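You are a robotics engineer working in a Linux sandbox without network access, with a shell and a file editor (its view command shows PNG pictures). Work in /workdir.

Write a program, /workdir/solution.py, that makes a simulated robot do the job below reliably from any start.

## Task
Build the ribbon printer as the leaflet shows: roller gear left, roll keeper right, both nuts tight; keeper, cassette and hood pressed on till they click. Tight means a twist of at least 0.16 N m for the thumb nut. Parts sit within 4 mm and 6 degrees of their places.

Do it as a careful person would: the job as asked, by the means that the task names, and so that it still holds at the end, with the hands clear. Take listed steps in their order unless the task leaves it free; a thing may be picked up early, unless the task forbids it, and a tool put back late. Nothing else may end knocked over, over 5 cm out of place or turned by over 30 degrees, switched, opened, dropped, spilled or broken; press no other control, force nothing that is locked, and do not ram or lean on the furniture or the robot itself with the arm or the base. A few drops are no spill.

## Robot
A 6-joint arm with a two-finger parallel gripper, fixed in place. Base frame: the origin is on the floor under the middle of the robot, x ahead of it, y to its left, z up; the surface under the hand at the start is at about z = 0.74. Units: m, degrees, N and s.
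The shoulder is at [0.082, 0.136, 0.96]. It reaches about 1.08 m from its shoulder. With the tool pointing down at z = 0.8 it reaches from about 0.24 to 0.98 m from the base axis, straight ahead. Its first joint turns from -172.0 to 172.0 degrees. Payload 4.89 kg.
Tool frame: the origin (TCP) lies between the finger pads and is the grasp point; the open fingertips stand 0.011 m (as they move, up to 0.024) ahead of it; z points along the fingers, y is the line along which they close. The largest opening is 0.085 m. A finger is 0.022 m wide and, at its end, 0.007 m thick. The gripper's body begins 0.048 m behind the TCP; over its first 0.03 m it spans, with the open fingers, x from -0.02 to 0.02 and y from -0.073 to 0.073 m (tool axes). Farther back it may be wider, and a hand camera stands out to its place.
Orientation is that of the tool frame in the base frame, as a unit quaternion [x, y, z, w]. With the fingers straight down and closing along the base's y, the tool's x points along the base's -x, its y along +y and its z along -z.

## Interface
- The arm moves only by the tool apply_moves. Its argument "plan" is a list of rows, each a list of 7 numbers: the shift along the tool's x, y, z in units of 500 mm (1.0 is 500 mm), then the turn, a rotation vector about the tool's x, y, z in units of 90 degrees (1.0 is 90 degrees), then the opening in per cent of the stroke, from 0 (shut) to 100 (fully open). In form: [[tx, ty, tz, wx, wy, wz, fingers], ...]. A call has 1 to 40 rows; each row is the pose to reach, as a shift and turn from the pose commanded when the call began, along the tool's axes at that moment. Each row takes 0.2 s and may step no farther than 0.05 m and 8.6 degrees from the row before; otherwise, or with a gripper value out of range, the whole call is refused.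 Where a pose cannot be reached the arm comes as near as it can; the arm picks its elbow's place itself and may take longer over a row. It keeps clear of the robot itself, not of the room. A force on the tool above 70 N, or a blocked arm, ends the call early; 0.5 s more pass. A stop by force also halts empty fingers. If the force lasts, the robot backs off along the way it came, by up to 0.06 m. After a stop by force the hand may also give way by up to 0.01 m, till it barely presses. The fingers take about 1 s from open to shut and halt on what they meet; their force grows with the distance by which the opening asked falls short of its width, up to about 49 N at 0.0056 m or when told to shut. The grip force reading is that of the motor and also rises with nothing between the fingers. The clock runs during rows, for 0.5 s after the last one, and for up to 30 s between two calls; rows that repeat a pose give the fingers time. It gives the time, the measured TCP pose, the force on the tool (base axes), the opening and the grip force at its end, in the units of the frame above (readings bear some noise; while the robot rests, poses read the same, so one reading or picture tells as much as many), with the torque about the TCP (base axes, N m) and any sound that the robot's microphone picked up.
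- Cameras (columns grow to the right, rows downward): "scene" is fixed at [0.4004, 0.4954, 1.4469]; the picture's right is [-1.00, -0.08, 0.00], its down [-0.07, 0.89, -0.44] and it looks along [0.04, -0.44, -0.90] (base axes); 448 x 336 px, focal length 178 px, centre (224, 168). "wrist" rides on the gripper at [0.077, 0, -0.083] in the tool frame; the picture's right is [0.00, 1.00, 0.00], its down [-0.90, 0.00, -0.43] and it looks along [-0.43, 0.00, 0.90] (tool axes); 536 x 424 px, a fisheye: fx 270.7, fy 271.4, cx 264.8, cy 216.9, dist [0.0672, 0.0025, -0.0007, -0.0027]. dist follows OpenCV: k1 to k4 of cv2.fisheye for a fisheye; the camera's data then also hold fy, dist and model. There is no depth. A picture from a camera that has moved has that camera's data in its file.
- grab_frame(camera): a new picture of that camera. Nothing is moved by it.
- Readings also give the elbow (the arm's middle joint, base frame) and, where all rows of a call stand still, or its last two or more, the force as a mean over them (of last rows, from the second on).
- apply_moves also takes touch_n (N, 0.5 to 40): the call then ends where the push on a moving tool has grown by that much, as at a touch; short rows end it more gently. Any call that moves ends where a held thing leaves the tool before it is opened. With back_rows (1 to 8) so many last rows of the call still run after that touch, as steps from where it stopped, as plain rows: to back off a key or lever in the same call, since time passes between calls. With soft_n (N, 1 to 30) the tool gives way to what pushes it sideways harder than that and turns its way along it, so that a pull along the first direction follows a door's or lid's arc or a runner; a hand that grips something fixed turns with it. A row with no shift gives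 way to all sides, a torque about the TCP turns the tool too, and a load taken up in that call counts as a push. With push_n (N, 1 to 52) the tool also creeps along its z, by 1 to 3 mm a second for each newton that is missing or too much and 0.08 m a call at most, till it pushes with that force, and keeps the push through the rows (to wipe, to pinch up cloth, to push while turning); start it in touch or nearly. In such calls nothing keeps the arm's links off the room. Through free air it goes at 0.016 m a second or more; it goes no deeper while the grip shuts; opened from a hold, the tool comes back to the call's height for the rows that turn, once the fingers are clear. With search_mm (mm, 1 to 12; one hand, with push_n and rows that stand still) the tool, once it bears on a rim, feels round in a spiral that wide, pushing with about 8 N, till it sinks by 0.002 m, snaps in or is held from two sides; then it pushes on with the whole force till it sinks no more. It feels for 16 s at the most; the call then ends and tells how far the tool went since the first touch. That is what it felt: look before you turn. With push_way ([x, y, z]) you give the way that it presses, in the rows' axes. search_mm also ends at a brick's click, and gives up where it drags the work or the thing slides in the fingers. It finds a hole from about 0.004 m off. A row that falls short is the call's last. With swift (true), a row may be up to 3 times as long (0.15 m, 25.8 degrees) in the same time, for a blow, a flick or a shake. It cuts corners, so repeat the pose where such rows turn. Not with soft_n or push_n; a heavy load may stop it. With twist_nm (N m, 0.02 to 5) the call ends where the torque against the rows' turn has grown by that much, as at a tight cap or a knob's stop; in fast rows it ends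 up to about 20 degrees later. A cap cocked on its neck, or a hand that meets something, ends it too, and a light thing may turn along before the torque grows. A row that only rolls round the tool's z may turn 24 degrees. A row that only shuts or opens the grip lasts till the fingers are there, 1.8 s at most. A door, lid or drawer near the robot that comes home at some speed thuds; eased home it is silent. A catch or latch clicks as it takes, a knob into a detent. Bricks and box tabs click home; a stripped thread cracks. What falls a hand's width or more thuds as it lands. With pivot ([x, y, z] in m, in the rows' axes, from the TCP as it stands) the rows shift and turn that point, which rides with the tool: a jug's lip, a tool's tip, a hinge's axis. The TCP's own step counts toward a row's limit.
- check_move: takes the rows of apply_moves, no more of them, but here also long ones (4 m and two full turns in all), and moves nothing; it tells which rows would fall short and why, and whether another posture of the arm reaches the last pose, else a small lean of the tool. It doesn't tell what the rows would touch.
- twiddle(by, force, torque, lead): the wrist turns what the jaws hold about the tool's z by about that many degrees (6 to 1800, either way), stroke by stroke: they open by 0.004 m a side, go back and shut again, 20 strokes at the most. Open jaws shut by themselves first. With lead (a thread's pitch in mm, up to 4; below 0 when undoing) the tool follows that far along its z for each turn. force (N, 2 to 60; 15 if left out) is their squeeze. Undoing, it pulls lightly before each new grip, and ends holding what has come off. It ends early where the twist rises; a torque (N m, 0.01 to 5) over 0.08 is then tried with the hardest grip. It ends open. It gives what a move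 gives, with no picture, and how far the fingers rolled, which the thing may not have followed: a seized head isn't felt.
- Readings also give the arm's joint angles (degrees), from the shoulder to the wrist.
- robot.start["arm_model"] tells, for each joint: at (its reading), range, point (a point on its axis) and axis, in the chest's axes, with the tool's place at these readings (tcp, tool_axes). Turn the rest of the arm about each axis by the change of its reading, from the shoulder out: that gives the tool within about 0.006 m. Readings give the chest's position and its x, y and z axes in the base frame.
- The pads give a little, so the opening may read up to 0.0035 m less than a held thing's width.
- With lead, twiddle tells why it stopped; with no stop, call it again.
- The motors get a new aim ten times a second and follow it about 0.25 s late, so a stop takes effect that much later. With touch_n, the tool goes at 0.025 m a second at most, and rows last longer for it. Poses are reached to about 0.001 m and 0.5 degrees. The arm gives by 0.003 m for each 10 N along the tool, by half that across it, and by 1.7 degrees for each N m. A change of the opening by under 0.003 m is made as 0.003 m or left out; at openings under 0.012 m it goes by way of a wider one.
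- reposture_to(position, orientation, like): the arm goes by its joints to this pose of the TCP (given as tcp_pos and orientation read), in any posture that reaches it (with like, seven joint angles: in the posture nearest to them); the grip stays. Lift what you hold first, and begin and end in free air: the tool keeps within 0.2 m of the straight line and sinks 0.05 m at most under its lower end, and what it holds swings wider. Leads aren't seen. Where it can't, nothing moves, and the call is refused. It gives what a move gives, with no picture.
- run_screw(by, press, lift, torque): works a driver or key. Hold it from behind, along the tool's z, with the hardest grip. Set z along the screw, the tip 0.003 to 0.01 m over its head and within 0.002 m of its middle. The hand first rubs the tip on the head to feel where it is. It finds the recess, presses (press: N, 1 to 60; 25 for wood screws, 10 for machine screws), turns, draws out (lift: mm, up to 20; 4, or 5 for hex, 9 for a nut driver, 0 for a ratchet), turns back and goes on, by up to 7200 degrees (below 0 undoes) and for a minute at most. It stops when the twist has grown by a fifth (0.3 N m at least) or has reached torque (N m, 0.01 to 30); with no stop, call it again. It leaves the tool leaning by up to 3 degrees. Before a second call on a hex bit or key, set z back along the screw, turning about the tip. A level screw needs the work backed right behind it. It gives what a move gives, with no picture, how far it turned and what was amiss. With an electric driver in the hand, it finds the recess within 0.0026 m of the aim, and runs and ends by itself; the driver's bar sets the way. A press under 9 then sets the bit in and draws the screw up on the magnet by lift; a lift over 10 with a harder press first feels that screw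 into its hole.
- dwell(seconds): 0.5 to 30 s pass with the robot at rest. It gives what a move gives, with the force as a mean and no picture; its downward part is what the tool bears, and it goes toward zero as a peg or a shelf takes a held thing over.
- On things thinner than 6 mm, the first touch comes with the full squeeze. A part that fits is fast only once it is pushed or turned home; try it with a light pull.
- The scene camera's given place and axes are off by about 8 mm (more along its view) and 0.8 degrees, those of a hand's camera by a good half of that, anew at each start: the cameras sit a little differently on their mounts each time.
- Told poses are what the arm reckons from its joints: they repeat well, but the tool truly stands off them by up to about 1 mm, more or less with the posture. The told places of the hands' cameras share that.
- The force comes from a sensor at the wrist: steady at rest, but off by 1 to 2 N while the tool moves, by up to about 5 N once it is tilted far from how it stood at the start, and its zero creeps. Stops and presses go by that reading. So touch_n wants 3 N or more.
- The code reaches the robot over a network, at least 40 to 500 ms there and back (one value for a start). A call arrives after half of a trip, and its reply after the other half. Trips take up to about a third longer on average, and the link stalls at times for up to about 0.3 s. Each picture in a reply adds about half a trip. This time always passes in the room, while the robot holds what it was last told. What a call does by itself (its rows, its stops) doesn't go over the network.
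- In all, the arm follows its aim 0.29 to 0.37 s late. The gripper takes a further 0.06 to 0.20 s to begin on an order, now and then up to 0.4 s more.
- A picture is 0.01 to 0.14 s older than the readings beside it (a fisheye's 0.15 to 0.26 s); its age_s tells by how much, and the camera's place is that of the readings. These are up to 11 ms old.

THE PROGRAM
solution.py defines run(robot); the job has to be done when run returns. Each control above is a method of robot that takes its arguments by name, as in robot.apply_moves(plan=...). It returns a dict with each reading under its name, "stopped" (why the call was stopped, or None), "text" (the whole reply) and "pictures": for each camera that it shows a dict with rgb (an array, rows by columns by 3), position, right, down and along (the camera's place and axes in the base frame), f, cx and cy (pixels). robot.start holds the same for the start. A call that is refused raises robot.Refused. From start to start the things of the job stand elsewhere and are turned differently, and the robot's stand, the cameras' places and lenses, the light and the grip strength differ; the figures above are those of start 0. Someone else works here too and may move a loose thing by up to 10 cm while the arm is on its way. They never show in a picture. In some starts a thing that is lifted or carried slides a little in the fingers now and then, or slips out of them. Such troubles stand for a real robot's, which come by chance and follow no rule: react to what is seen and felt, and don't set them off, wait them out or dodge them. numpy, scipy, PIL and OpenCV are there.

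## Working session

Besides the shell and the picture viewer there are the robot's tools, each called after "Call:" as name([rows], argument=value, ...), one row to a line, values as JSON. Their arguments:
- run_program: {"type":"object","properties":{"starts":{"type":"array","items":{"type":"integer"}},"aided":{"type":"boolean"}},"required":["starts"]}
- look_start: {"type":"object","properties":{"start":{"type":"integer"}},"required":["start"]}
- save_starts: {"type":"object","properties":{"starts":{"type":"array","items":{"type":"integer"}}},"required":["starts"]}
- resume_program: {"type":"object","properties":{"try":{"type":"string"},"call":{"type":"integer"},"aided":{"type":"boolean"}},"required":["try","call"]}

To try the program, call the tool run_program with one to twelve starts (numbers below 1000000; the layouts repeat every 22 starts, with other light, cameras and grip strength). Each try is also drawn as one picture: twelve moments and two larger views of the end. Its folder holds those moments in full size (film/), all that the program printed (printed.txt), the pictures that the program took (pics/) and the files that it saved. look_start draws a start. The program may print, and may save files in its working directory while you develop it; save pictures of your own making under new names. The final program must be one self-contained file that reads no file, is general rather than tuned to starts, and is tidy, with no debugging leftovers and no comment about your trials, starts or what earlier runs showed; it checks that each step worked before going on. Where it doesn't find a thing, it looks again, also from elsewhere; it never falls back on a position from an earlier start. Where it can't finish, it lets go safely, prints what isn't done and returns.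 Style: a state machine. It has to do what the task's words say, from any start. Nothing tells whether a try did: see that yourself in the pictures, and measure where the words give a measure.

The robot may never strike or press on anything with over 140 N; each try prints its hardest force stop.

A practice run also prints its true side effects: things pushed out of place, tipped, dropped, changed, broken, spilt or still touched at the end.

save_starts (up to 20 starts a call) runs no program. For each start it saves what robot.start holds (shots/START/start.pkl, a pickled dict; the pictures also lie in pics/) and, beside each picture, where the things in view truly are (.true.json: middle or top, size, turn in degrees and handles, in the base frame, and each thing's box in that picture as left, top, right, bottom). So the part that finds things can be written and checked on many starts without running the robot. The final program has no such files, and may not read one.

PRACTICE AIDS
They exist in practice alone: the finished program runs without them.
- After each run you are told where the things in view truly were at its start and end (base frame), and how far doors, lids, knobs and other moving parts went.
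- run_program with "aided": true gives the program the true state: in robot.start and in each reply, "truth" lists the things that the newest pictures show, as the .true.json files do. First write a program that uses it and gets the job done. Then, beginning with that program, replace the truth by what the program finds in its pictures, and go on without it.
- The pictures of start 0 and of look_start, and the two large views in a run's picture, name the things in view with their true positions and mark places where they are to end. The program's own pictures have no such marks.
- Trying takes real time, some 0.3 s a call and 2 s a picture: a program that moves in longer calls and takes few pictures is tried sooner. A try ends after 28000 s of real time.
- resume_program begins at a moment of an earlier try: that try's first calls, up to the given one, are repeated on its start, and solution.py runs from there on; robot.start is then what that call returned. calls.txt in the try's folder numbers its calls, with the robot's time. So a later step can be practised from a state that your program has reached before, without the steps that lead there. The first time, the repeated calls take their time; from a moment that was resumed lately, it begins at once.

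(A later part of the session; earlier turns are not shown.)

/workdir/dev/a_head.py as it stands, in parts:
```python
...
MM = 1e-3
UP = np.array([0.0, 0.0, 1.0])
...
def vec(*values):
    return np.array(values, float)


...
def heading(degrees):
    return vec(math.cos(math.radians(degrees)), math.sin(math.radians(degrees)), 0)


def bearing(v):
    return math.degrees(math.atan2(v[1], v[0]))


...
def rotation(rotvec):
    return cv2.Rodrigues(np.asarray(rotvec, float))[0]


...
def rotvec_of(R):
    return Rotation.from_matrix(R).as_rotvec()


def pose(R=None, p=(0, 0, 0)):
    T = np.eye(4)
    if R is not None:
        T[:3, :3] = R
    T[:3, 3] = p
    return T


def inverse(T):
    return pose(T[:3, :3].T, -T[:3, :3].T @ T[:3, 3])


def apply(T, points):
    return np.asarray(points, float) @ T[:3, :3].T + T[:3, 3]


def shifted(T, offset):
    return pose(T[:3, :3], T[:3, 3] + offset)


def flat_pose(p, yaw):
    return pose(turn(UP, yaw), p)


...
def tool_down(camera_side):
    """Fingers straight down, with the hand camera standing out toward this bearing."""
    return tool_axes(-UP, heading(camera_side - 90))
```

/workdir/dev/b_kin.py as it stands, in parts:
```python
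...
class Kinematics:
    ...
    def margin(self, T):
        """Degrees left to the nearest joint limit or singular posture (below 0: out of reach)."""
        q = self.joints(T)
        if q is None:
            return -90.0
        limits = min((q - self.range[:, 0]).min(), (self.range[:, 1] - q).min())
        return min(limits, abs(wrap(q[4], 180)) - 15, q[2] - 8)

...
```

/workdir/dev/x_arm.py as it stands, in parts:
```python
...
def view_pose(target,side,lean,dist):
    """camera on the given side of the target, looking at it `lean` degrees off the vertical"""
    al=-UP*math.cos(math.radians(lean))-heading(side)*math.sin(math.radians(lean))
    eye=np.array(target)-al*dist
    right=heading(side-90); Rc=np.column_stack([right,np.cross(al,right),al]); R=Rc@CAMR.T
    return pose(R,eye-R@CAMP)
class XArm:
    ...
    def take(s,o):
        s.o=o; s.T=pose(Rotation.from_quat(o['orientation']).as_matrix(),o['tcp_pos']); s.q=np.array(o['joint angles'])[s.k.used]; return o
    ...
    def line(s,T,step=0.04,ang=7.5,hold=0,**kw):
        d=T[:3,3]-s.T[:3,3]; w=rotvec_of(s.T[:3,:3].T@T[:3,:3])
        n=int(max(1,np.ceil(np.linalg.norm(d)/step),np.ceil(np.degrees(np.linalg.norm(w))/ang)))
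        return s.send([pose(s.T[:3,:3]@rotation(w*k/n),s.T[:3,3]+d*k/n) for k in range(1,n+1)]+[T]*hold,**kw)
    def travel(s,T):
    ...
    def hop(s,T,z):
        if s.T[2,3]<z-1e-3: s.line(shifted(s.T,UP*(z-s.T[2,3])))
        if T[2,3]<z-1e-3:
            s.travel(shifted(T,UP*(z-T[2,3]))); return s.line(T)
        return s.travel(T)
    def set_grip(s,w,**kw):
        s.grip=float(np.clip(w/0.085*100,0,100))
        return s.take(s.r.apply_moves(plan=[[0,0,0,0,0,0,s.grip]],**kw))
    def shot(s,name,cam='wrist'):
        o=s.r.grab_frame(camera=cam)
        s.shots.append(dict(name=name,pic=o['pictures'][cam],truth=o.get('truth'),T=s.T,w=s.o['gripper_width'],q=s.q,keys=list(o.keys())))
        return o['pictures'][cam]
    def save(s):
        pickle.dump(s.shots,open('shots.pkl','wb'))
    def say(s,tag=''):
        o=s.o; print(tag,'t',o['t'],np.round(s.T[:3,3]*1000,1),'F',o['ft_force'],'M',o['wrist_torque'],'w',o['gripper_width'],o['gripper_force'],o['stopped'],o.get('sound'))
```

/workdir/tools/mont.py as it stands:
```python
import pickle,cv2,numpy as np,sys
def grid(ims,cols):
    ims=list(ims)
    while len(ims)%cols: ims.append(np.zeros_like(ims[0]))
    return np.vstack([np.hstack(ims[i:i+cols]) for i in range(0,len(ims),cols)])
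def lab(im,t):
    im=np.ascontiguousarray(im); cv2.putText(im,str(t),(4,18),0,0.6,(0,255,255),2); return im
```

View /workdir/out/a.png

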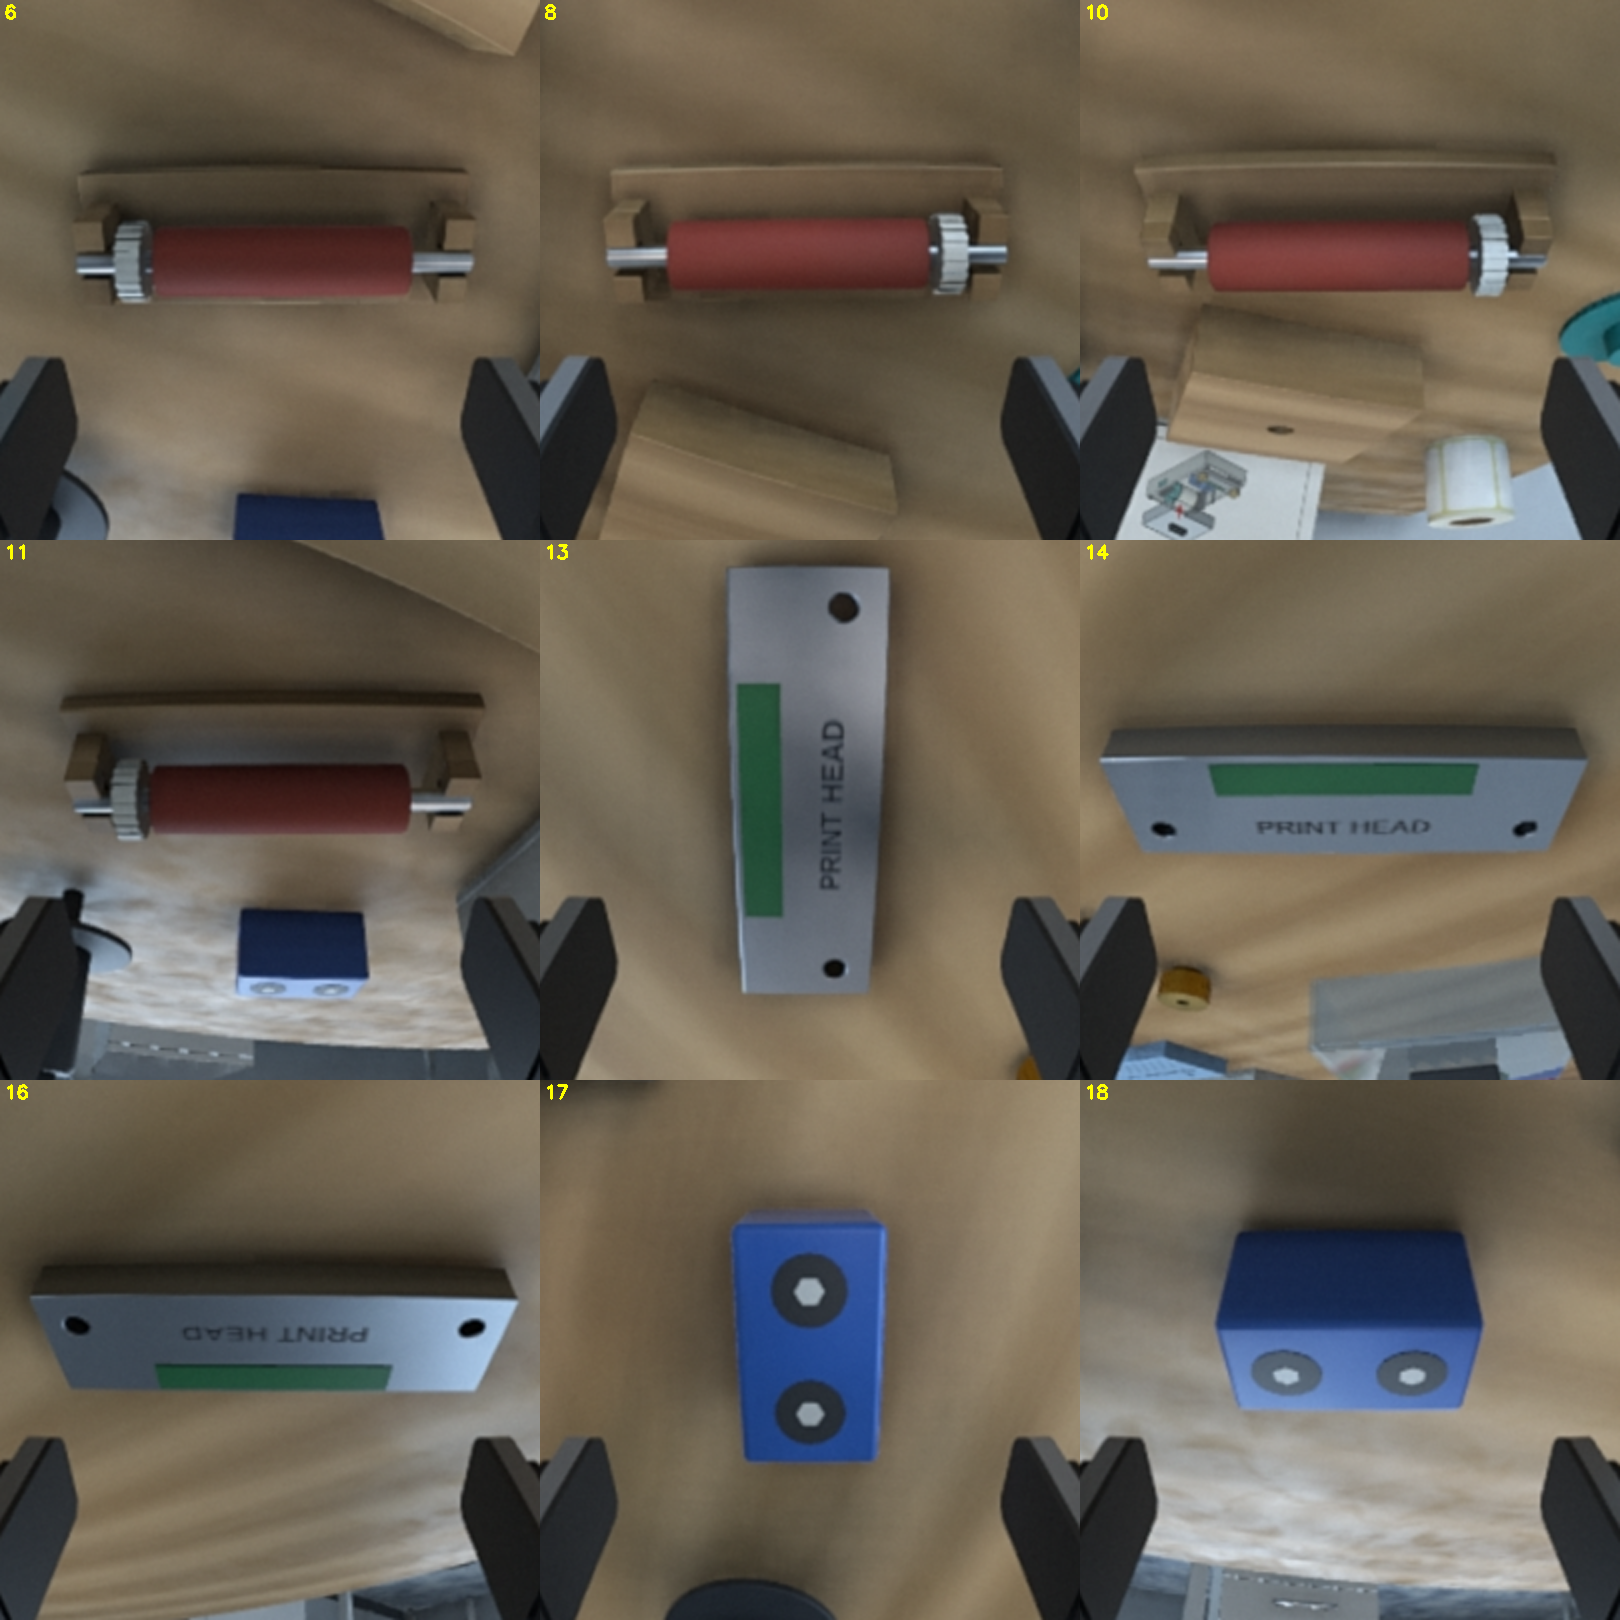

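View /workdir/out/b.png

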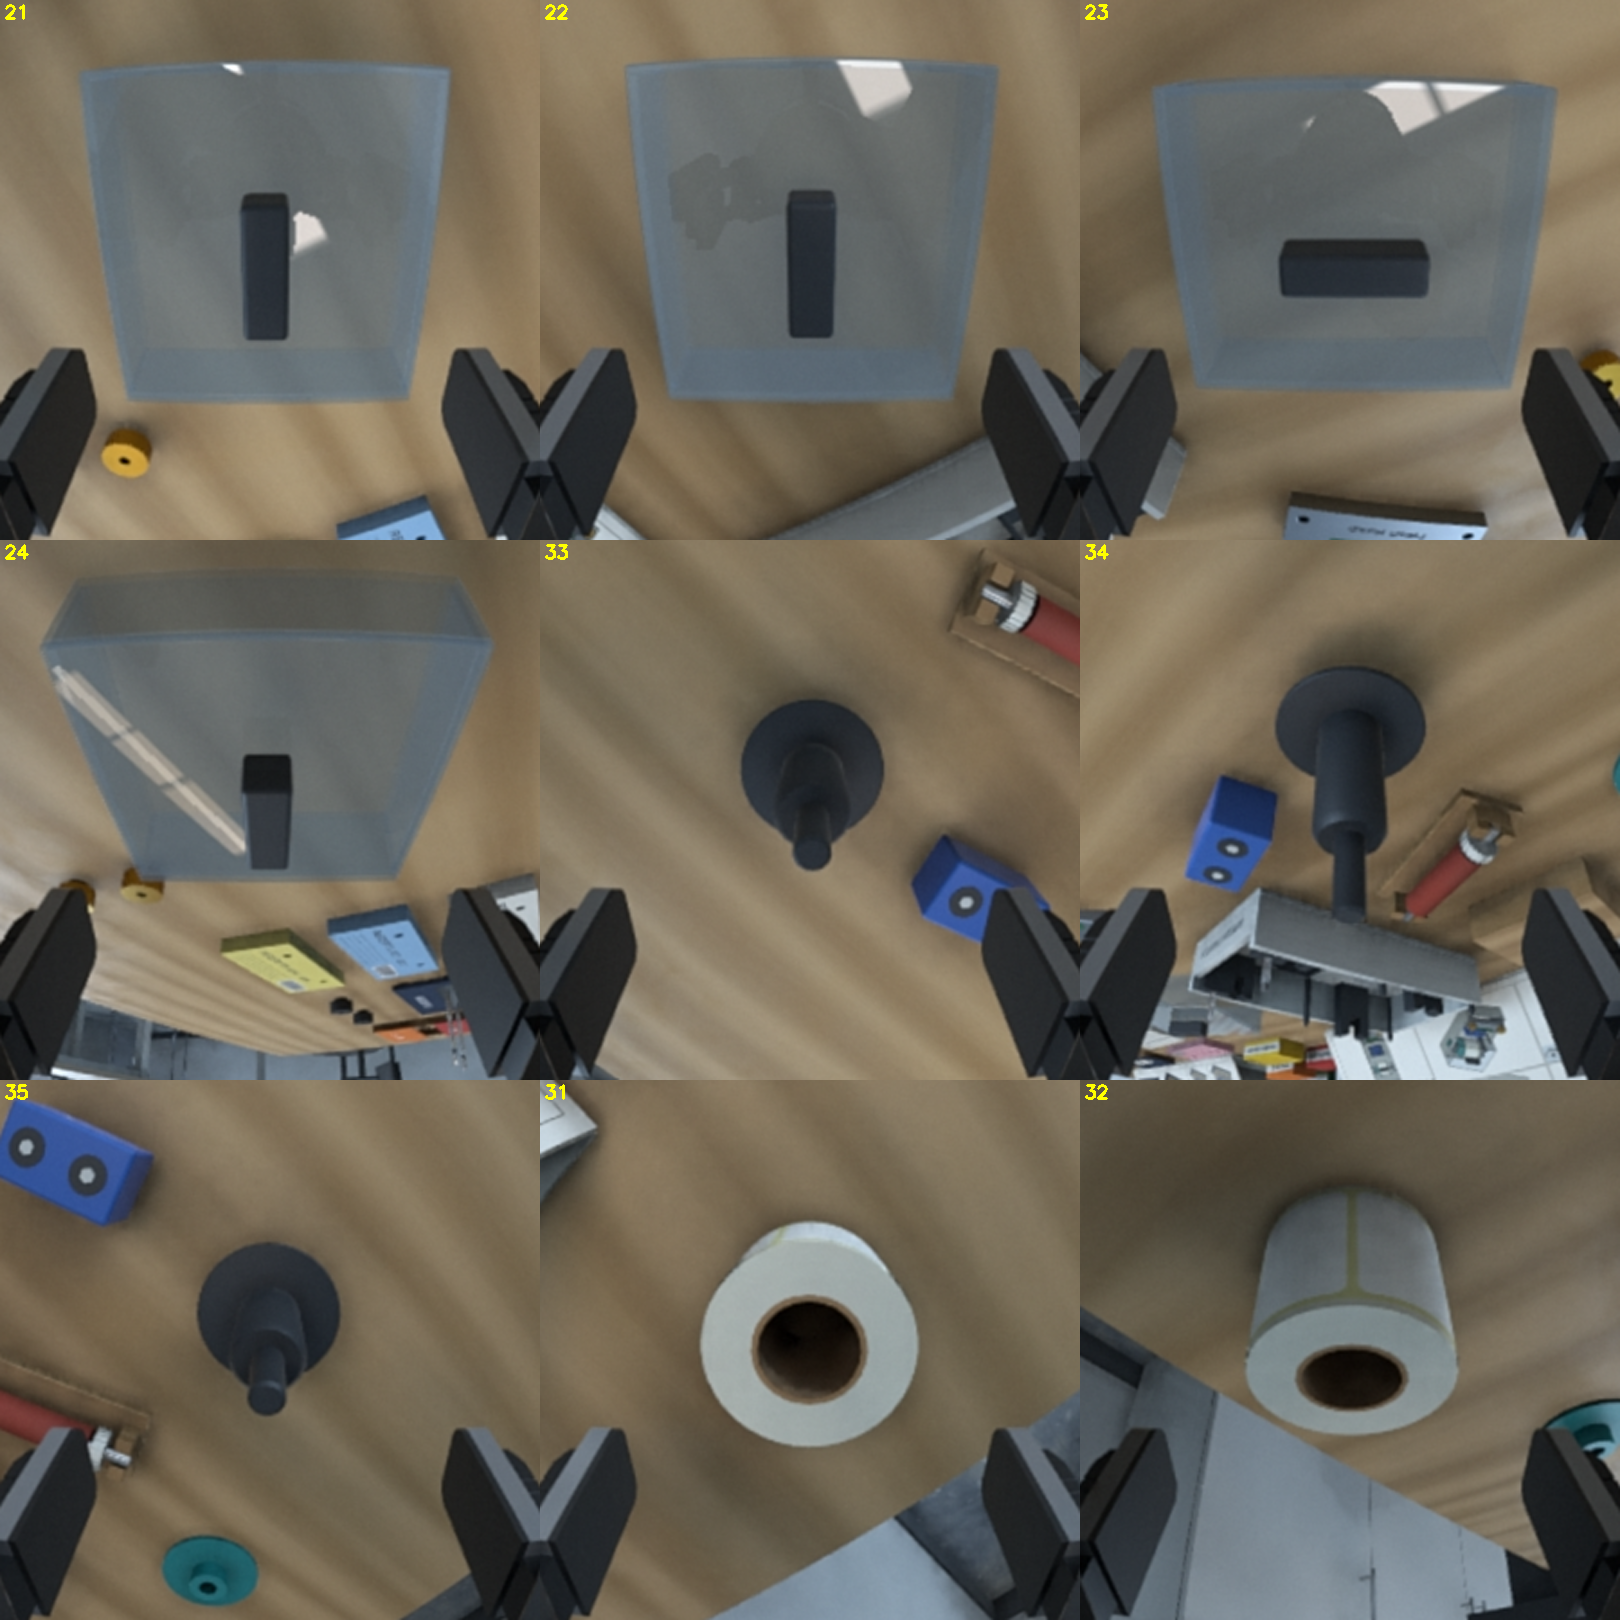

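View /workdir/out/c.png

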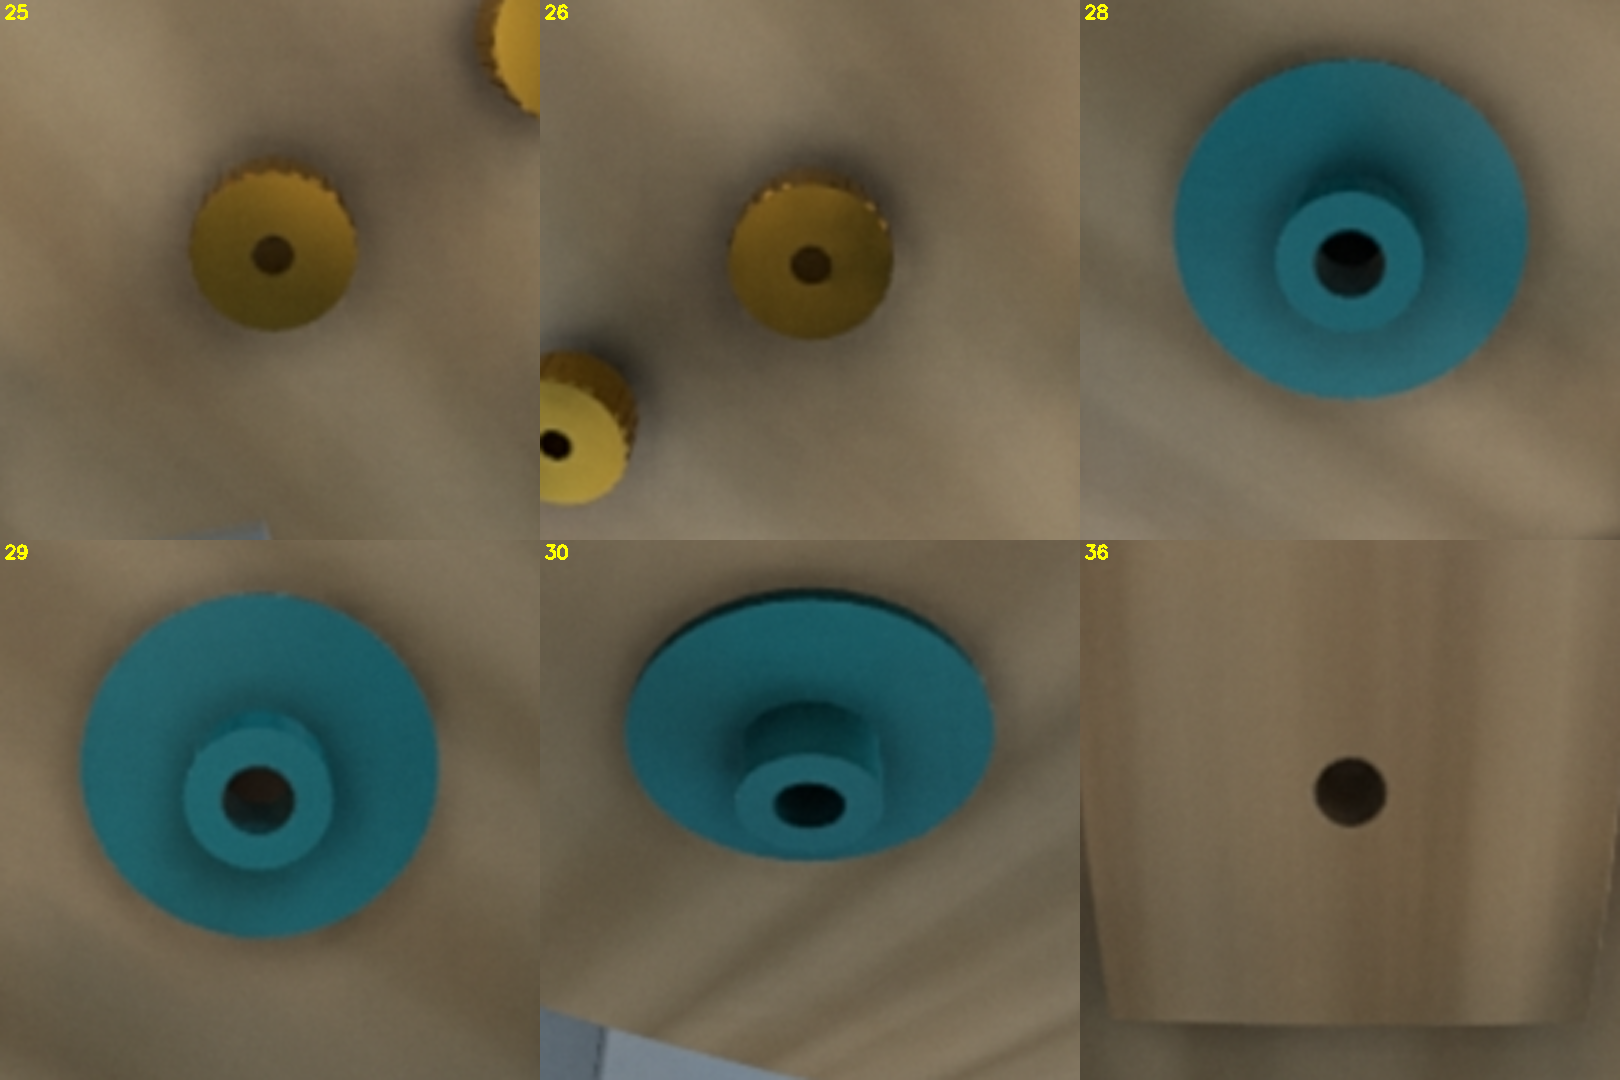

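```bash
cd /workdir; cat > tools/ba.py <<'E'
import pickle,sys
exec(open('dev/a_head.py').read())
from scipy.sparse import lil_matrix
def told(p): 
    return pose(Rotation.from_matrix(np.array([p['right'],p['down'],p['along']]).T).as_matrix(),p['position'])
def projc(q,f,fy,cx,cy,k):
    r=np.hypot(q[...,0],q[...,1])+1e-12; th=np.arctan2(r,q[...,2]); td=th*(1+k[0]*th**2+k[1]*th**4+k[2]*th**6+k[3]*th**8)
    return np.stack([cx+f*td*q[...,0]/r,cy+fy*td*q[...,1]/r],-1)
def rays(p,uv):
    x=(uv[:,0]-p['cx'])/p['f']; y=(uv[:,1]-p['cy'])/p['fy']; td=np.hypot(x,y)+1e-12; th=td.copy(); k=p['dist']
    for _ in range(10): th=td/(1+k[0]*th**2+k[1]*th**4+k[2]*th**6+k[3]*th**8)
    return np.column_stack([np.sin(th)*x/td,np.sin(th)*y/td,np.cos(th)])
if __name__=='__main__':
    S=pickle.load(open(sys.argv[1],'rb'))
    for s in S[:6]:
        D=inverse(s['T'])@told(s['pic']); print(np.round(D[:3,3]*1000,2),np.round(np.degrees(rotvec_of(D[:3,:3])),2),s['pic']['age_s'])
    sift=cv2.SIFT_create(contrastThreshold=0.015,enable_precise_upscale=True); F=[]
    for s in S:
        g=cv2.cvtColor(s['pic']['rgb'],cv2.COLOR_RGB2GRAY); m=np.full(g.shape,255,np.uint8); m[250:,:185]=0; m[250:,345:]=0; m[385:]=0
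        kp,de=sift.detectAndCompute(g,m); uv=np.array([k.pt for k in kp]); F.append((uv,de,rays(s['pic'],uv)))
    bf=cv2.BFMatcher(); M=[]
    TT=[told(s['pic']) for s in S]
    for i in range(len(S)):
        for j in range(i):
            for a,b in bf.knnMatch(F[i][1],F[j][1],k=2):
                if a.distance<0.7*b.distance: M.append((i,j,*F[i][0][a.queryIdx],*F[j][0][a.trainIdx]))
    M=np.array(M); I=M[:,0].astype(int); J=M[:,1].astype(int); TT=np.array(TT); p0=S[0]['pic']
    def res(x,full=False):
        X=pose(rotation(x[:3]),x[3:6]); T=TT@X; p=dict(p0)
        if len(x)>6: p['f']=p0['f']+x[6]; p['fy']=p0['fy']+x[6]; p['cx']=p0['cx']+x[7]; p['cy']=p0['cy']+x[8]
        if len(x)>9:
            T=np.array([shifted(T[i],x[9+3*i:12+3*i]) for i in range(len(T))])
        a=np.einsum('nij,nj->ni',T[I,:3,:3],rays(p,M[:,2:4])); b=np.einsum('nij,nj->ni',T[J,:3,:3],rays(p,M[:,4:6])); d=T[J,:3,3]-T[I,:3,3]
        n=np.cross(a,b); nn=np.linalg.norm(n,axis=1); gap=(d*n).sum(1)/nn
        ta=(np.cross(d,b)*n).sum(1)/nn**2; tb=(np.cross(d,a)*n).sum(1)/nn**2
        r=gap/np.hypot(ta,tb)*270
        if full: return r,ta,tb,nn,T[I,:3,3]+a*ta[:,None]
        return np.r_[r,x[9:]/0.0005*0.5]
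    r,ta,tb,nn,P=res(np.zeros(6),True); ok=(ta>0.05)&(tb>0.05)&(nn>0.1)&(abs(r)<12)&(ta<0.8); M=M[ok]; I=I[ok]; J=J[ok]; print(len(M))
    x=np.zeros(6)
    for n in (6,9,9+3*len(S)):
        x=np.r_[x,np.zeros(n-len(x))]
        for sc in (2,0.5): x=optimize.least_squares(res,x,loss='cauchy',f_scale=sc,x_scale='jac').x
        r,ta,tb,nn,P=res(x,True)
        print(np.round(np.degrees(x[:3]),3),np.round(x[3:6]*1000,2),np.round(x[6:9],2),'med',np.median(abs(r)))
        print(np.histogram(P[abs(r)<0.5,2],np.arange(0.734,0.76,0.001))[0])
    print(np.round(x[9:].reshape(-1,3)*1000,1).T)
E
python3 tools/ba.py runs/005_start1/shots.pkl
```

```text
[ 76.29   0.94 -82.9 ] [-19.89 -19.99  88.4 ] 0.198
[ 75.76  -0.19 -82.22] [-19.95 -20.11  88.44] 0.174
[ 77.36  -0.95 -82.67] [-20.01 -19.89  88.44] 0.177
[ 77.86   0.52 -82.84] [-20.   -19.96  88.33] 0.179
[ 77.31  -0.43 -83.08] [-19.87 -20.02  88.32] 0.203
[ 76.07   0.8  -83.01] [-19.92 -19.98  88.38] 0.178
1485
[-0.09  -0.158  0.004] [0.82 3.02 6.78] [] med 0.7091053425356183
[ 1  1  3  3  6  9  2 10  9 10  2  2  4  3  6  9 23 47 10  8 11  8  3  8
  5 22]
[-0.019 -0.618 -0.025] [0.64 3.09 7.1 ] [-0.39 -2.55 -0.21] med 0.696598871469775
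[ 1  1  2  3  5  8  3 10  9 10  4  3  3  2  8 11 18 48 10 11  9  6  6  9
 13 19]
[ 0.068 -0.33   0.068] [0.72 3.24 6.05] [ 0.41 -1.   -0.41] med 0.5033141577970118
[ 1  2  5  8  4  6  1  6 12  9  4  6  6  3  4 12 22 50 22  6 10  8  9 11
  8 20]
[[ 0.4  0.5  0.6  0.1  0.9 -0.1 -0.1  0.2  0.2 -0.2 -0.1  0.2  0.2 -0.
  -0.3 -0.2 -0.3  0.  -0.9 -0.1  0.1  1.2 -0.1  0.1  1.3  0.3 -0.5  0.
   0.  -0.1 -0.1 -0.3  0.  -0.6 -0.3 -0.1  0.2  0.2 -0.2]
 [-0.1 -0.2 -0.2  0.3 -0.5 -0.2  0.1 -0.   0.3  1.   1.2  0.2  0.2  0.1
  -0.   0.1  0.1  0.2 -0.1 -0.1 -0.5  0.1 -0.   0.2 -0.   0.1 -0.1  0.
  -0.1 -0.4  1.5 -0.4 -0.3 -0.   0.2  0.  -2.7  0.5 -3.2]
 [-0.1  0.1 -0.2 -0.2 -0.4 -1.  -0.  -0.3 -0.3  0.1  0.2 -0.3 -0.2  0.5
   0.5 -0.1  0.3  0.2  0.4  0.4  2.  -0.2 -0.2  0.   0.3  0.1 -8.4 -0.1
  -0.1 -0.  -0.   2.7  0.1  0.   0.6  0.5 -4.2 -0.2 -3.8]]
```

```bash
cd /workdir; cat > dev/ex3.py <<'E'
def run(robot):
    a=XArm(robot); tr={t['name']:t for t in robot.start['truth']}
    T=pose(tool_down(250),[0.45,0.38,0.86]); a.travel(T); a.say('end')
    for i in range(4): a.take(robot.dwell(seconds=0.5)); a.say('dw')
    T=pose(tool_down(250),[0.45,0.38,0.79]); a.line(T,hold=3); a.say('end hold3')
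    for i in range(2): a.take(robot.dwell(seconds=0.5)); a.say('dw')
    for w in (0.085,0.06,0.04,0.025,0.012,0.0):
        a.set_grip(w); a.say('grip %.3f'%w); a.take(robot.dwell(seconds=0.5)); a.shot('fingers'); 
        a.line(pose(tool_down(250),[0.45,0.38,0.77]),hold=1)
        o=a.line(pose(tool_down(250),[0.45,0.38,0.745]),step=0.002,touch_n=4); a.say('touch')
        a.take(robot.dwell(seconds=0.5)); a.say('  dw')
        if w==0:
            print(o['text'])
            for i in range(4):
                a.line(shifted(a.T,-UP*0.002),hold=3); a.say('  press 2')
        a.line(T,hold=2); a.say('up')
    for name,z,dist in [('printer body',0.77,0.2),('platen roller',0.759,0.145),('print head',0.747,0.14),('ribbon cassette',0.76,0.135),('roll hood',0.775,0.16),('thumb nut',0.75,0.125),('roll keeper',0.75,0.13),('blank label roll',0.775,0.14),('roll spindle',0.80,0.17),('spindle block',0.765,0.14)]:
        t=tr[name]; c=np.array([*t['centre'][:2],z])
        views=[(c,0,25,dist),(c,90,25,dist),(c,180,25,dist),(c,270,25,dist)] if name in('printer body',) else [(c,0,20,dist),(c,90,45,dist),(c,180,20,dist),(c,270,60,dist)]
        if name=='printer body':
            B=flat_pose(c,t['yaw'])
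            for p,side,lean in [((0.047,-0.08,0.015),180,40),((-0.047,-0.08,0.015),0,40),((0.047,0.045,0.02),180,40),((-0.047,0.045,0.02),0,40),((0,-0.08,0.015),90,40),((0,-0.08,0.015),270,15),((0,0.06,0.02),90,35),((0,-0.03,0),90,15)]:
                views.append((apply(B,p),side,lean,0.135))
        if name=='roll spindle': views.append((c-UP*0.02,45,80,0.17))
        if name=='thumb nut': views.append((c,-140,75,0.15))
        for c,side,lean,dist in views:
            T=view_pose(c,t['yaw']+side,lean,dist)
            if a.k.margin(T)<2 or a.k.margin(shifted(T,UP*(0.9-T[2,3])))<2: print('skip',name,side,lean); continue
            if lean>42 and heading(t['yaw']+side)[1]<-0.5 and c[1]>0.6: print('skip leaflet',name,side,lean); continue
            if name=='blank label roll' and lean<30 and heading(t['yaw']+side)[1]>0.5: continue
            a.hop(T,0.9); a.take(robot.dwell(seconds=1.0)); a.shot(name)
            if a.o['stopped']: a.say(name)
    a.save()
E
cat dev/a_head.py dev/b_kin.py dev/x_arm.py dev/ex3.py > solution.py; cat > tools/quiet.txt <<'E'
E
```

```text
(no output)
```

Call:
run_program(starts=[1], aided=true)

```text
start 1: the program ran to its end; ended at 467 s after 278 calls; force stops 0; side effects: none; picture: runs/006_start1/film.png
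truly, at the start (base frame, m): printer body middle [0.487, 0.654, 0.774], turned 9.0 degrees; roll spindle middle [0.295, 0.474, 0.792], turned 135.0 degrees; blank label roll middle [0.174, 0.784, 0.764], turned -39.0 degrees; platen roller middle [0.337, 0.595, 0.759], turned 23.0 degrees; print head middle [0.627, 0.461, 0.745], turned 142.0 degrees; roll keeper middle [0.203, 0.617, 0.747], turned 125.0 degrees; ribbon cassette middle [0.397, 0.486, 0.756], turned 17.0 degrees; roll hood middle [0.694, 0.63, 0.764], turned 153.0 degrees; thumb nut middle [0.76, 0.465, 0.747], turned -164.0 degrees; thumb nut middle [0.764, 0.516, 0.747], turned -41.0 degrees; roller rest middle [0.337, 0.596, 0.751], turned 23.0 degrees; spindle block middle [0.32, 0.71, 0.754], turned 0.0 degrees
truly, at the end (base frame, m): printer body middle [0.487, 0.654, 0.774], turned 9.0 degrees; roll spindle middle [0.295, 0.474, 0.792], turned 135.0 degrees; blank label roll middle [0.174, 0.784, 0.764], turned -39.0 degrees; platen roller middle [0.337, 0.595, 0.759], turned 23.0 degrees; print head middle [0.627, 0.461, 0.745], turned 142.0 degrees; roll keeper middle [0.203, 0.617, 0.747], turned 125.0 degrees; ribbon cassette middle [0.397, 0.486, 0.756], turned 17.0 degrees; roll hood middle [0.694, 0.63, 0.764], turned 153.0 degrees; thumb nut middle [0.76, 0.465, 0.747], turned -164.0 degrees; thumb nut middle [0.764, 0.516, 0.747], turned -41.0 degrees; spindle block middle [0.32, 0.71, 0.754], turned 0.0 degrees; roller rest middle [0.337, 0.596, 0.751], turned 23.0 degrees; leaflet middle [0.47, 0.906, 0.873], turned 3.0 degrees
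g as the tool got None
  dw t 44.4 [450.2 380.1 764.2] F [-0.4, 0.3, 0.1] M [-0.04, -0.06, -0.01] w 0.0251 0.1 None None
up t 45.7 [449.9 379.9 789.6] F [-0.4, -0.2, -0.9] M [0.01, -0.04, -0.02] w 0.0251 0.2 None None
grip 0.012 t 47.1 [449.9 379.9 789.6] F [-0.4, -0.2, -0.9] M [0.01, -0.05, -0.02] w 0.0125 0.1 None None
touch t 51.5 [449.9 380.2 764.4] F [-0.8, -0.2, 0.0] M [0.04, -0.14, -0.01] w 0.0125 0.0 stopped in row 5: the force on the tool changed by as much as was asked; the commanded pose now lies on the row's line, as far along as the tool got None
  dw t 52.7 [450.  380.2 764.4] F [-0.6, -0.2, 0.0] M [0.03, -0.1, -0.01] w 0.0125 0.1 None None
up t 54.1 [450.1 379.9 789.9] F [0.3, -0.1, -0.4] M [0.0, 0.03, -0.04] w 0.0125 0.0 None None
grip 0.000 t 55.5 [450.1 379.9 789.9] F [0.4, -0.3, -0.4] M [0.04, 0.06, -0.03] w 0.0 32.9 None None
touch t 59.8 [450.  379.7 764.1] F [-0.8, -0.2, -0.3] M [0.04, -0.13, -0.01] w 0.0 32.6 stopped in row 6: the force on the tool changed by as much as was asked; the commanded pose now lies on the row's line, as far along as the tool got None
  dw t 60.9 [449.9 379.7 764.1] F [-0.9, -0.2, -0.4] M [0.03, -0.14, 0.0] w 0.0 32.8 None None
t: 59.8
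tcp_pos: [0.45, 0.3797, 0.7641]
orientation: [-0.575, 0.818, 0.001, -0.001]
ft_force: [-0.8, -0.2, -0.3]
wrist_torque: [0.04, -0.13, -0.01]
gripper_width: 0.0
gripper_force: 32.6
joint angles: [30.0, 29.3, 0.0, 116.6, 145.8, 90.0, -40.2]
elbow: [0.2371, 0.1101, 1.331]
joints allow a turn about the tool's z of: [210.0, -130.0]
chest position: [-0.0001, -0.0, 0.96]
chest axes: [[1.0, 0.0, 0.0], [0.0, 1.0, 0.0], [0.0, 0.0, 1.0]]
stopped in row 6: the force on the tool changed by as much as was asked; the commanded pose now lies on the row's line, as far along as the tool got
  press 2 t 62.5 [449.9 379.7 764.1] F [-1.7, -0.8, 4.6] M [0.0, -0.06, -0.01] w 0.0 33.1 None None
  press 2 t 64.1 [449.9 379.7 764. ] F [-3.0, -1.7, 9.9] M [0.02, -0.05, -0.01] w 0.0 32.8 None None
  press 2 t 65.7 [449.9 379.7 764. ] F [-4.0, -2.3, 15.0] M [-0.02, -0.03, -0.01] w 0.0 32.4 None None
  press 2 t 67.3 [449.9 379.7 764. ] F [-5.1, -2.9, 19.8] M [-0.05, 0.02, 0.0] w 0.0 32.3 None None
up t 68.7 [450.1 379.8 782.2] F [-0.4, 0.1, -0.4] M [-0.03, -0.07, -0.04] w 0.0 33.1 None None
skip roll hood 0 20
skip leaflet roll hood 90 45
skip roll hood 270 60
skip thumb nut 90 45
skip leaflet roll keeper 90 45
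skip leaflet blank label roll 270 60
skip roll spindle 270 60
skip leaflet spindle block 270 60
```

```bash
cd /workdir; head -22 runs/006*/printed.txt;  python3 tools/ba.py runs/006_start1/shots.pkl
```

```text
end t 2.6 [450.2 379.7 859.7] F [-1.2, 0.3, -0.3] M [-0.06, -0.19, 0.0] w 0.0851 0.1 None None
dw t 3.7 [450.  379.7 859.6] F [-1.3, 0.3, -0.2] M [-0.04, -0.21, -0.01] w 0.0851 0.1 None None
dw t 4.8 [450.  379.7 859.6] F [-1.2, 0.3, -0.5] M [-0.06, -0.18, 0.0] w 0.0851 0.1 None None
dw t 5.9 [450.  379.7 859.6] F [-1.4, 0.5, -0.4] M [-0.08, -0.21, -0.01] w 0.0851 0.0 None None
dw t 7.0 [450.  379.7 859.6] F [-1.2, 0.4, -0.3] M [-0.06, -0.19, -0.01] w 0.0851 0.1 None None
end hold3 t 8.8 [449.4 379.9 790.3] F [-0.8, 0.4, -0.2] M [-0.07, -0.14, 0.01] w 0.0851 0.1 None None
dw t 9.9 [449.4 379.9 790.4] F [-0.9, 0.8, 0.2] M [-0.12, -0.14, 0.01] w 0.0851 0.0 None None
dw t 11.1 [449.4 379.9 790.4] F [-0.8, 0.7, 0.2] M [-0.11, -0.13, 0.01] w 0.0851 0.2 None None
grip 0.085 t 12.1 [449.4 379.9 790.4] F [-0.7, 0.7, 0.0] M [-0.12, -0.12, 0.01] w 0.0851 0.1 None None
touch t 17.8 [450.1 380.3 751.2] F [-0.1, -0.2, -0.2] M [0.07, -0.06, 0.01] w 0.0851 0.7 stopped in row 13: the force on the tool changed by as much as was asked; the commanded pose now lies on the row's line, as far along as the tool got None
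  dw t 18.9 [450.1 380.2 751.2] F [0.0, 0.0, -0.3] M [0.04, -0.01, 0.0] w 0.0851 0.3 None None
up t 20.2 [450.2 379.7 789.9] F [-0.3, -0.1, -0.5] M [0.0, -0.04, -0.02] w 0.0851 0.1 None None
grip 0.060 t 21.6 [450.2 379.7 789.9] F [-0.5, -0.3, -0.5] M [0.03, -0.07, -0.02] w 0.0604 0.0 None None
touch t 26.4 [450.4 380.3 758.9] F [-0.5, 0.1, 0.3] M [0.0, -0.1, 0.01] w 0.0604 0.0 stopped in row 8: the force on the tool changed by as much as was asked; the commanded pose now lies on the row's line, as far along as the tool got None
  dw t 27.5 [450.3 380.3 758.9] F [-0.6, 0.0, 0.2] M [0.01, -0.09, 0.0] w 0.0604 0.0 None None
up t 28.9 [450.1 380.1 789.7] F [-0.5, 0.7, -0.8] M [-0.1, -0.07, -0.02] w 0.0604 0.0 None None
grip 0.040 t 30.3 [450.1 380.  789.7] F [-0.3, 0.5, -0.5] M [-0.08, -0.05, -0.02] w 0.0403 0.0 None None
touch t 34.8 [450.1 380.  762.7] F [-0.4, 0.5, 0.3] M [-0.08, -0.07, 0.02] w 0.0403 0.0 stopped in row 7: the force on the tool changed by as much as was asked; the commanded pose now lies on the row's line, as far along as the tool got None
  dw t 35.9 [450.1 380.  762.7] F [-0.1, 0.2, 0.1] M [-0.03, -0.02, 0.03] w 0.0403 0.1 None None
up t 37.3 [449.9 380.2 789.7] F [-0.5, -0.2, -1.2] M [0.04, -0.09, -0.04] w 0.0403 0.1 None None
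grip 0.025 t 38.9 [449.9 380.1 789.7] F [-0.7, 0.0, -1.1] M [0.0, -0.12, -0.04] w 0.0251 0.0 None None
touch t 43.2 [450.2 380.1 764.2] F [-0.2, 0.3, 0.2] M [-0.03, -0.06, -0.02] w 0.0251 0.0 stopped in row 6: the force on the tool changed by as much as was asked; the commanded pose now lies on the row's line, as far along as the tool got None
[ 77.65   0.11 -82.88] [-19.9  -19.92  88.43] 0.183
[ 77.99  -0.24 -82.93] [-19.95 -19.95  88.34] 0.172
[ 77.98  -0.11 -83.01] [-20.1  -20.    88.36] 0.205
[ 78.09   0.11 -83.09] [-20.02 -19.97  88.4 ] 0.188
[ 77.68  -0.21 -82.87] [-20.01 -19.96  88.36] 0.185
[ 7.755e+01  2.000e-02 -8.330e+01] [-20.   -19.87  88.38] 0.203
1916
[-0.076 -0.09   0.03 ] [0.56 2.89 7.21] [] med 1.937417045284112
[ 2  2  2  1  1  4  5  4  6  3  8  3  1  7 11  8 21 43  8 10  6  5  5  0
 12  7]
[-0.036 -0.378  0.012] [0.46 2.73 7.06] [ 0.22 -1.6  -0.39] med 1.8601288240968246
[ 0  2  2  2  0  5  4  3  6  3  7  2  4  6 10  9 24 45  7  9  7  6  3  3
 11  8]
[-0.371 -0.45   0.04 ] [0.04 3.96 2.7 ] [ 4.96 -2.31  2.86] med 1.3604319798585696
[ 0  2  3  0  8  2  1  2  7  5  7  3  4  6  7 10  7 10 30 18 11  8  5  5
  6  6]
[[  0.1   0.1  -0.3   0.1 -10.2   0.5  -0.6  -0.2   0.5  -0.2   0.2  -0.3
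   -0.   -0.4  -0.6  -1.1  -0.4  -0.2   1.1   1.9   0.2   0.9  -0.1  -1.4
   -0.8  -0.2   1.1  -2.5   1.2   2.1  -0.6   1.2   0.4  -0.9   0.4  -1.5
    0.4  -0.2  -0.3  -0.1   0.3  -0.3  -0.1  -0.1   1.7  -4.4   1.6]
 [ -0.3   0.1  -0.1  -7.2  -0.2   0.2  -0.2  -2.4   0.3   0.7  -0.6  -0.3
   -0.6  -0.5  -1.   -0.3   0.9  -0.5   0.7   0.5   1.1   0.1   0.1  -0.3
   -0.2   0.    0.7   1.1   0.1  -0.6  -0.1   0.1   0.6   0.6  -4.9   3.1
    0.6  -1.   -0.    0.1  -0.   -0.5  -0.8   6.5  -0.1   0.6   0.6]
 [  0.7  -0.1  10.4  -0.1  -0.1  29.    0.3  -0.6   0.2   0.6  -0.9   0.3
   -0.3  -0.2  -0.6  -1.8  -5.   -1.1   0.2  -2.1   0.9   0.    0.7   0.5
    0.3   1.2  -1.4   2.2   0.1   3.6   0.5  -0.7  -0.4   2.    1.4  -0.9
   -3.3  -0.3  -0.6  -0.3   2.8  -0.2   3.3  -0.   -2.1   8.4  -2.2]]
```

```bash
cd /workdir; cat > dev/c_solid.py <<'E'


# ---------------------------------------------------------------- shapes

class Solid:
    """A part made of boxes and of rods along its z axis. Sizes are given in millimetres."""

    def __init__(self, *pieces):
        self.pieces = list(pieces)
        self.paints = np.array([p[0] for p in pieces] + ["none"])
        self.round = np.array([p[1] for p in pieces])
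        self.middle = np.array([p[2] for p in pieces]) * MM
        self.half = np.array([p[3] for p in pieces]) * MM
        self.low = (self.middle - self.half).min(axis=0)
        self.high = (self.middle + self.half).max(axis=0)

    def distance(self, points):
        """Signed distance of points (in the part's frame) from the part."""
        d = np.abs(points[:, None, :] - self.middle)
        gap = d - self.half
        gap[:, self.round, 0] = np.hypot(d[:, self.round, 0], d[:, self.round, 1]) - self.half[self.round, 0]
        gap[:, self.round, 1] = -1.0
        return (np.linalg.norm(np.maximum(gap, 0), axis=2) + np.minimum(gap.max(axis=2), 0)).min(axis=1)

    def cast(self, eye, rays):
        """For each ray from the eye: how far it runs, the piece it meets (-1 for none) and the face."""
        o = (eye - self.middle)[None]
        d = np.where(np.abs(rays) < 1e-9, 1e-9, rays)[:, None, :]
        a, b = (-self.half - o) / d, (self.half - o) / d
        near, far = np.minimum(a, b), np.maximum(a, b)
        if self.round.any():
            o2, d2 = o[:, self.round, :2], d[:, :, :2]
            qa, qb = (d2 ** 2).sum(2), (o2 * d2).sum(2)
            root = qb ** 2 - qa * ((o2 ** 2).sum(2) - self.half[self.round, 0] ** 2)
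            width = np.where(root > 0, np.sqrt(np.abs(root)), -1.0)
            near[:, self.round, :2] = ((-qb - width) / qa)[..., None]
            far[:, self.round, :2] = ((-qb + width) / qa)[..., None]
        enter = near.max(axis=2)
        enter[(enter > far.min(axis=2)) | (enter < 0)] = np.inf
        piece, rows = enter.argmin(axis=1), np.arange(len(rays))
        length = enter[rows, piece]
        return length, np.where(np.isfinite(length), piece, -1), near[rows, piece].argmax(axis=1)

    def outline(self, eye, step):
        """Points, with their tangents, on all the edges that could show from the eye."""
        points, tangents = [], []

        def line(a, b):
            length = np.linalg.norm(b - a)
            n = int(length / step)
            if n >= 2:
                points.append(a + (b - a) * ((np.arange(n - 1) + 1.0) / n)[:, None])
                tangents.append(np.tile((b - a) / length, (n - 1, 1)))

        for is_round, middle, half in zip(self.round, self.middle, self.half):
            e = eye - middle
            ends = [np.sign(e[2])] if half[2] < 0.2 * MM else [-1, 1]
            if is_round:
                n = max(10, int(2 * math.pi * half[0] / step))
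                angle = (np.arange(n) + 0.5) * 2 * math.pi / n
                out = np.column_stack([np.cos(angle), np.sin(angle), np.zeros(n)])
                for end in ends:
                    shown = (out @ e > half[0]) | (end * e[2] > half[2])
                    points.append(middle + out[shown] * half[0] + UP * end * half[2])
                    tangents.append(np.cross(UP, out[shown]))
                if math.hypot(e[0], e[1]) > half[0]:
                    spread = math.degrees(math.acos(half[0] / math.hypot(e[0], e[1])))
                    for side in (-spread, spread):
                        foot = middle + heading(bearing(e) + side) * half[0]
                        line(foot - UP * half[2], foot + UP * half[2])
                continue
            for i, j, k in ((0, 1, 2), (1, 0, 2), (2, 0, 1)):
                for sj, sk in itertools.product((-1, 1), ends if k == 2 else (-1, 1)):
                    if sj * e[j] > half[j] or sk * e[k] > half[k]:
                        a = np.zeros(3)
                        a[i], a[j], a[k] = -1, sj, sk
                        b = a.copy()
                        b[i] = 1
                        line(middle + a * half, middle + b * half)
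        return np.vstack(points), np.vstack(tangents)

    def edges(self, eye, step):
        """The edges that do show: points, tangents and the paint on their left and right."""
        points, tangents = self.outline(eye, step)
        sight = points - eye
        across = np.cross(sight, tangents)
        size = np.linalg.norm(across, axis=1, keepdims=True)
        across *= 0.15 * MM / (size + 1e-12)
        (l1, p1, f1), (l2, p2, f2) = self.cast(eye, sight + across), self.cast(eye, sight - across)
        depth = np.linalg.norm(sight, axis=1)
        l1, l2 = np.minimum(l1, 9.0), np.minimum(l2, 9.0)
        seen = (np.minimum(l1, l2) - 1) * depth > -1.0 * MM
        differs = (self.paints[p1] != self.paints[p2]) | (f1 != f2) | (np.abs(l1 - l2) * depth > 3 * MM)
        keep = seen & differs & (np.maximum(p1, p2) >= 0) & (size[:, 0] > 0.25 * depth)
        return points[keep], tangents[keep], self.paints[p1[keep]], self.paints[p2[keep]]


def box(paint, x, y, z):
    spans = np.sort([x, y, z], axis=1)
    return paint, False, spans.mean(axis=1), (spans[:, 1] - spans[:, 0]) / 2


def rod(paint, radius, z, x=0.0, y=0.0):
    return paint, True, vec(x, y, (z[0] + z[1]) / 2), vec(radius, radius, abs(z[1] - z[0]) / 2)


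def spot(paint, radius, z, x=0.0, y=0.0, proud=0.05):
    return rod(paint, radius, (z - abs(proud), z + abs(proud)), x, y)
E
cat > tools/geo.py <<'E'
import pickle,sys,json
sys.path.insert(0,'tools')
exec(open('dev/a_head.py').read()+open('dev/c_solid.py').read())
from mont import *
from ba import told,projc,rays
S=pickle.load(open('runs/006_start1/shots.pkl','rb'))
X0=pose(rotation(np.radians([-0.08,-0.1,0.03])),[0.0006,0.0029,0.0072])
def proj(s,X,P):
    p=s['pic']; return projc(apply(inverse(told(p)@X),P),p['f'],p['fy'],p['cx'],p['cy'],p['dist'])
def ortho(s,X,T,xr,yr,k=5,grid_=10):
    """picture laid onto the xy plane of frame T; mm ranges"""
    xs=np.arange(xr[0],xr[1],1/k); ys=np.arange(yr[1],yr[0],-1/k); G=np.stack([*np.meshgrid(xs,ys),np.zeros((len(ys),len(xs)))],-1)*MM
    uv=proj(s,X,apply(T,G)).astype(np.float32); im=cv2.remap(s['pic']['rgb'][...,::-1].copy(),uv[...,0],uv[...,1],cv2.INTER_CUBIC)
    im=(255*(im/255.)**0.6).astype(np.uint8)
    for x in range(-200,200,grid_):
        if xr[0]<=x<xr[1]: cv2.putText(im,str(x),(int((x-xr[0])*k)-8,12),0,0.35,(0,255,255),1)
        if yr[0]<x<=yr[1]: cv2.putText(im,str(x),(0,int((yr[1]-x)*k)+4),0,0.35,(0,255,255),1)
        for y in range(-200,200,grid_): cv2.circle(im,(int((x-xr[0])*k),int((yr[1]-y)*k)),1,(0,0,255),-1)
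    return im
E
python3 - <<'E'
exec(open('tools/geo.py').read())
print([(i,s['name'][:7]) for i,s in enumerate(S)])
B=flat_pose([0.487,0.654,0.74],9)
side=lambda x: B@pose(np.array([[0,0,1],[1,0,0],[0,1,0.]]),[x*MM,0,0])
a=ortho(S[10],X0,side(42),(-115,5),(-5,75),7); b=ortho(S[12],X0,side(42),(-5,115),(-5,75),7)
c=ortho(S[11],X0,side(-42),(-115,5),(-5,75),7); d=ortho(S[13],X0,side(-42),(-5,115),(-5,75),7)
cv2.imwrite('out/a.png',grid([a,b,c,d],2))
cv2.imwrite('out/b.png',grid([lab(S[i]['pic']['rgb'][...,::-1].copy(),i) for i in (0,2,3,5,14,15,16,17,10)],3))
E
```

```text
[(0, 'fingers'), (1, 'fingers'), (2, 'fingers'), (3, 'fingers'), (4, 'fingers'), (5, 'fingers'), (6, 'printer'), (7, 'printer'), (8, 'printer'), (9, 'printer'), (10, 'printer'), (11, 'printer'), (12, 'printer'), (13, 'printer'), (14, 'printer'), (15, 'printer'), (16, 'printer'), (17, 'printer'), (18, 'platen '), (19, 'platen '), (20, 'platen '), (21, 'platen '), (22, 'print h'), (23, 'print h'), (24, 'print h'), (25, 'print h'), (26, 'ribbon '), (27, 'ribbon '), (28, 'ribbon '), (29, 'ribbon '), (30, 'roll ho'), (31, 'thumb n'), (32, 'thumb n'), (33, 'thumb n'), (34, 'thumb n'), (35, 'roll ke'), (36, 'roll ke'), (37, 'roll ke'), (38, 'blank l'), (39, 'blank l'), (40, 'roll sp'), (41, 'roll sp'), (42, 'roll sp'), (43, 'roll sp'), (44, 'spindle'), (45, 'spindle'), (46, 'spindle')]
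```

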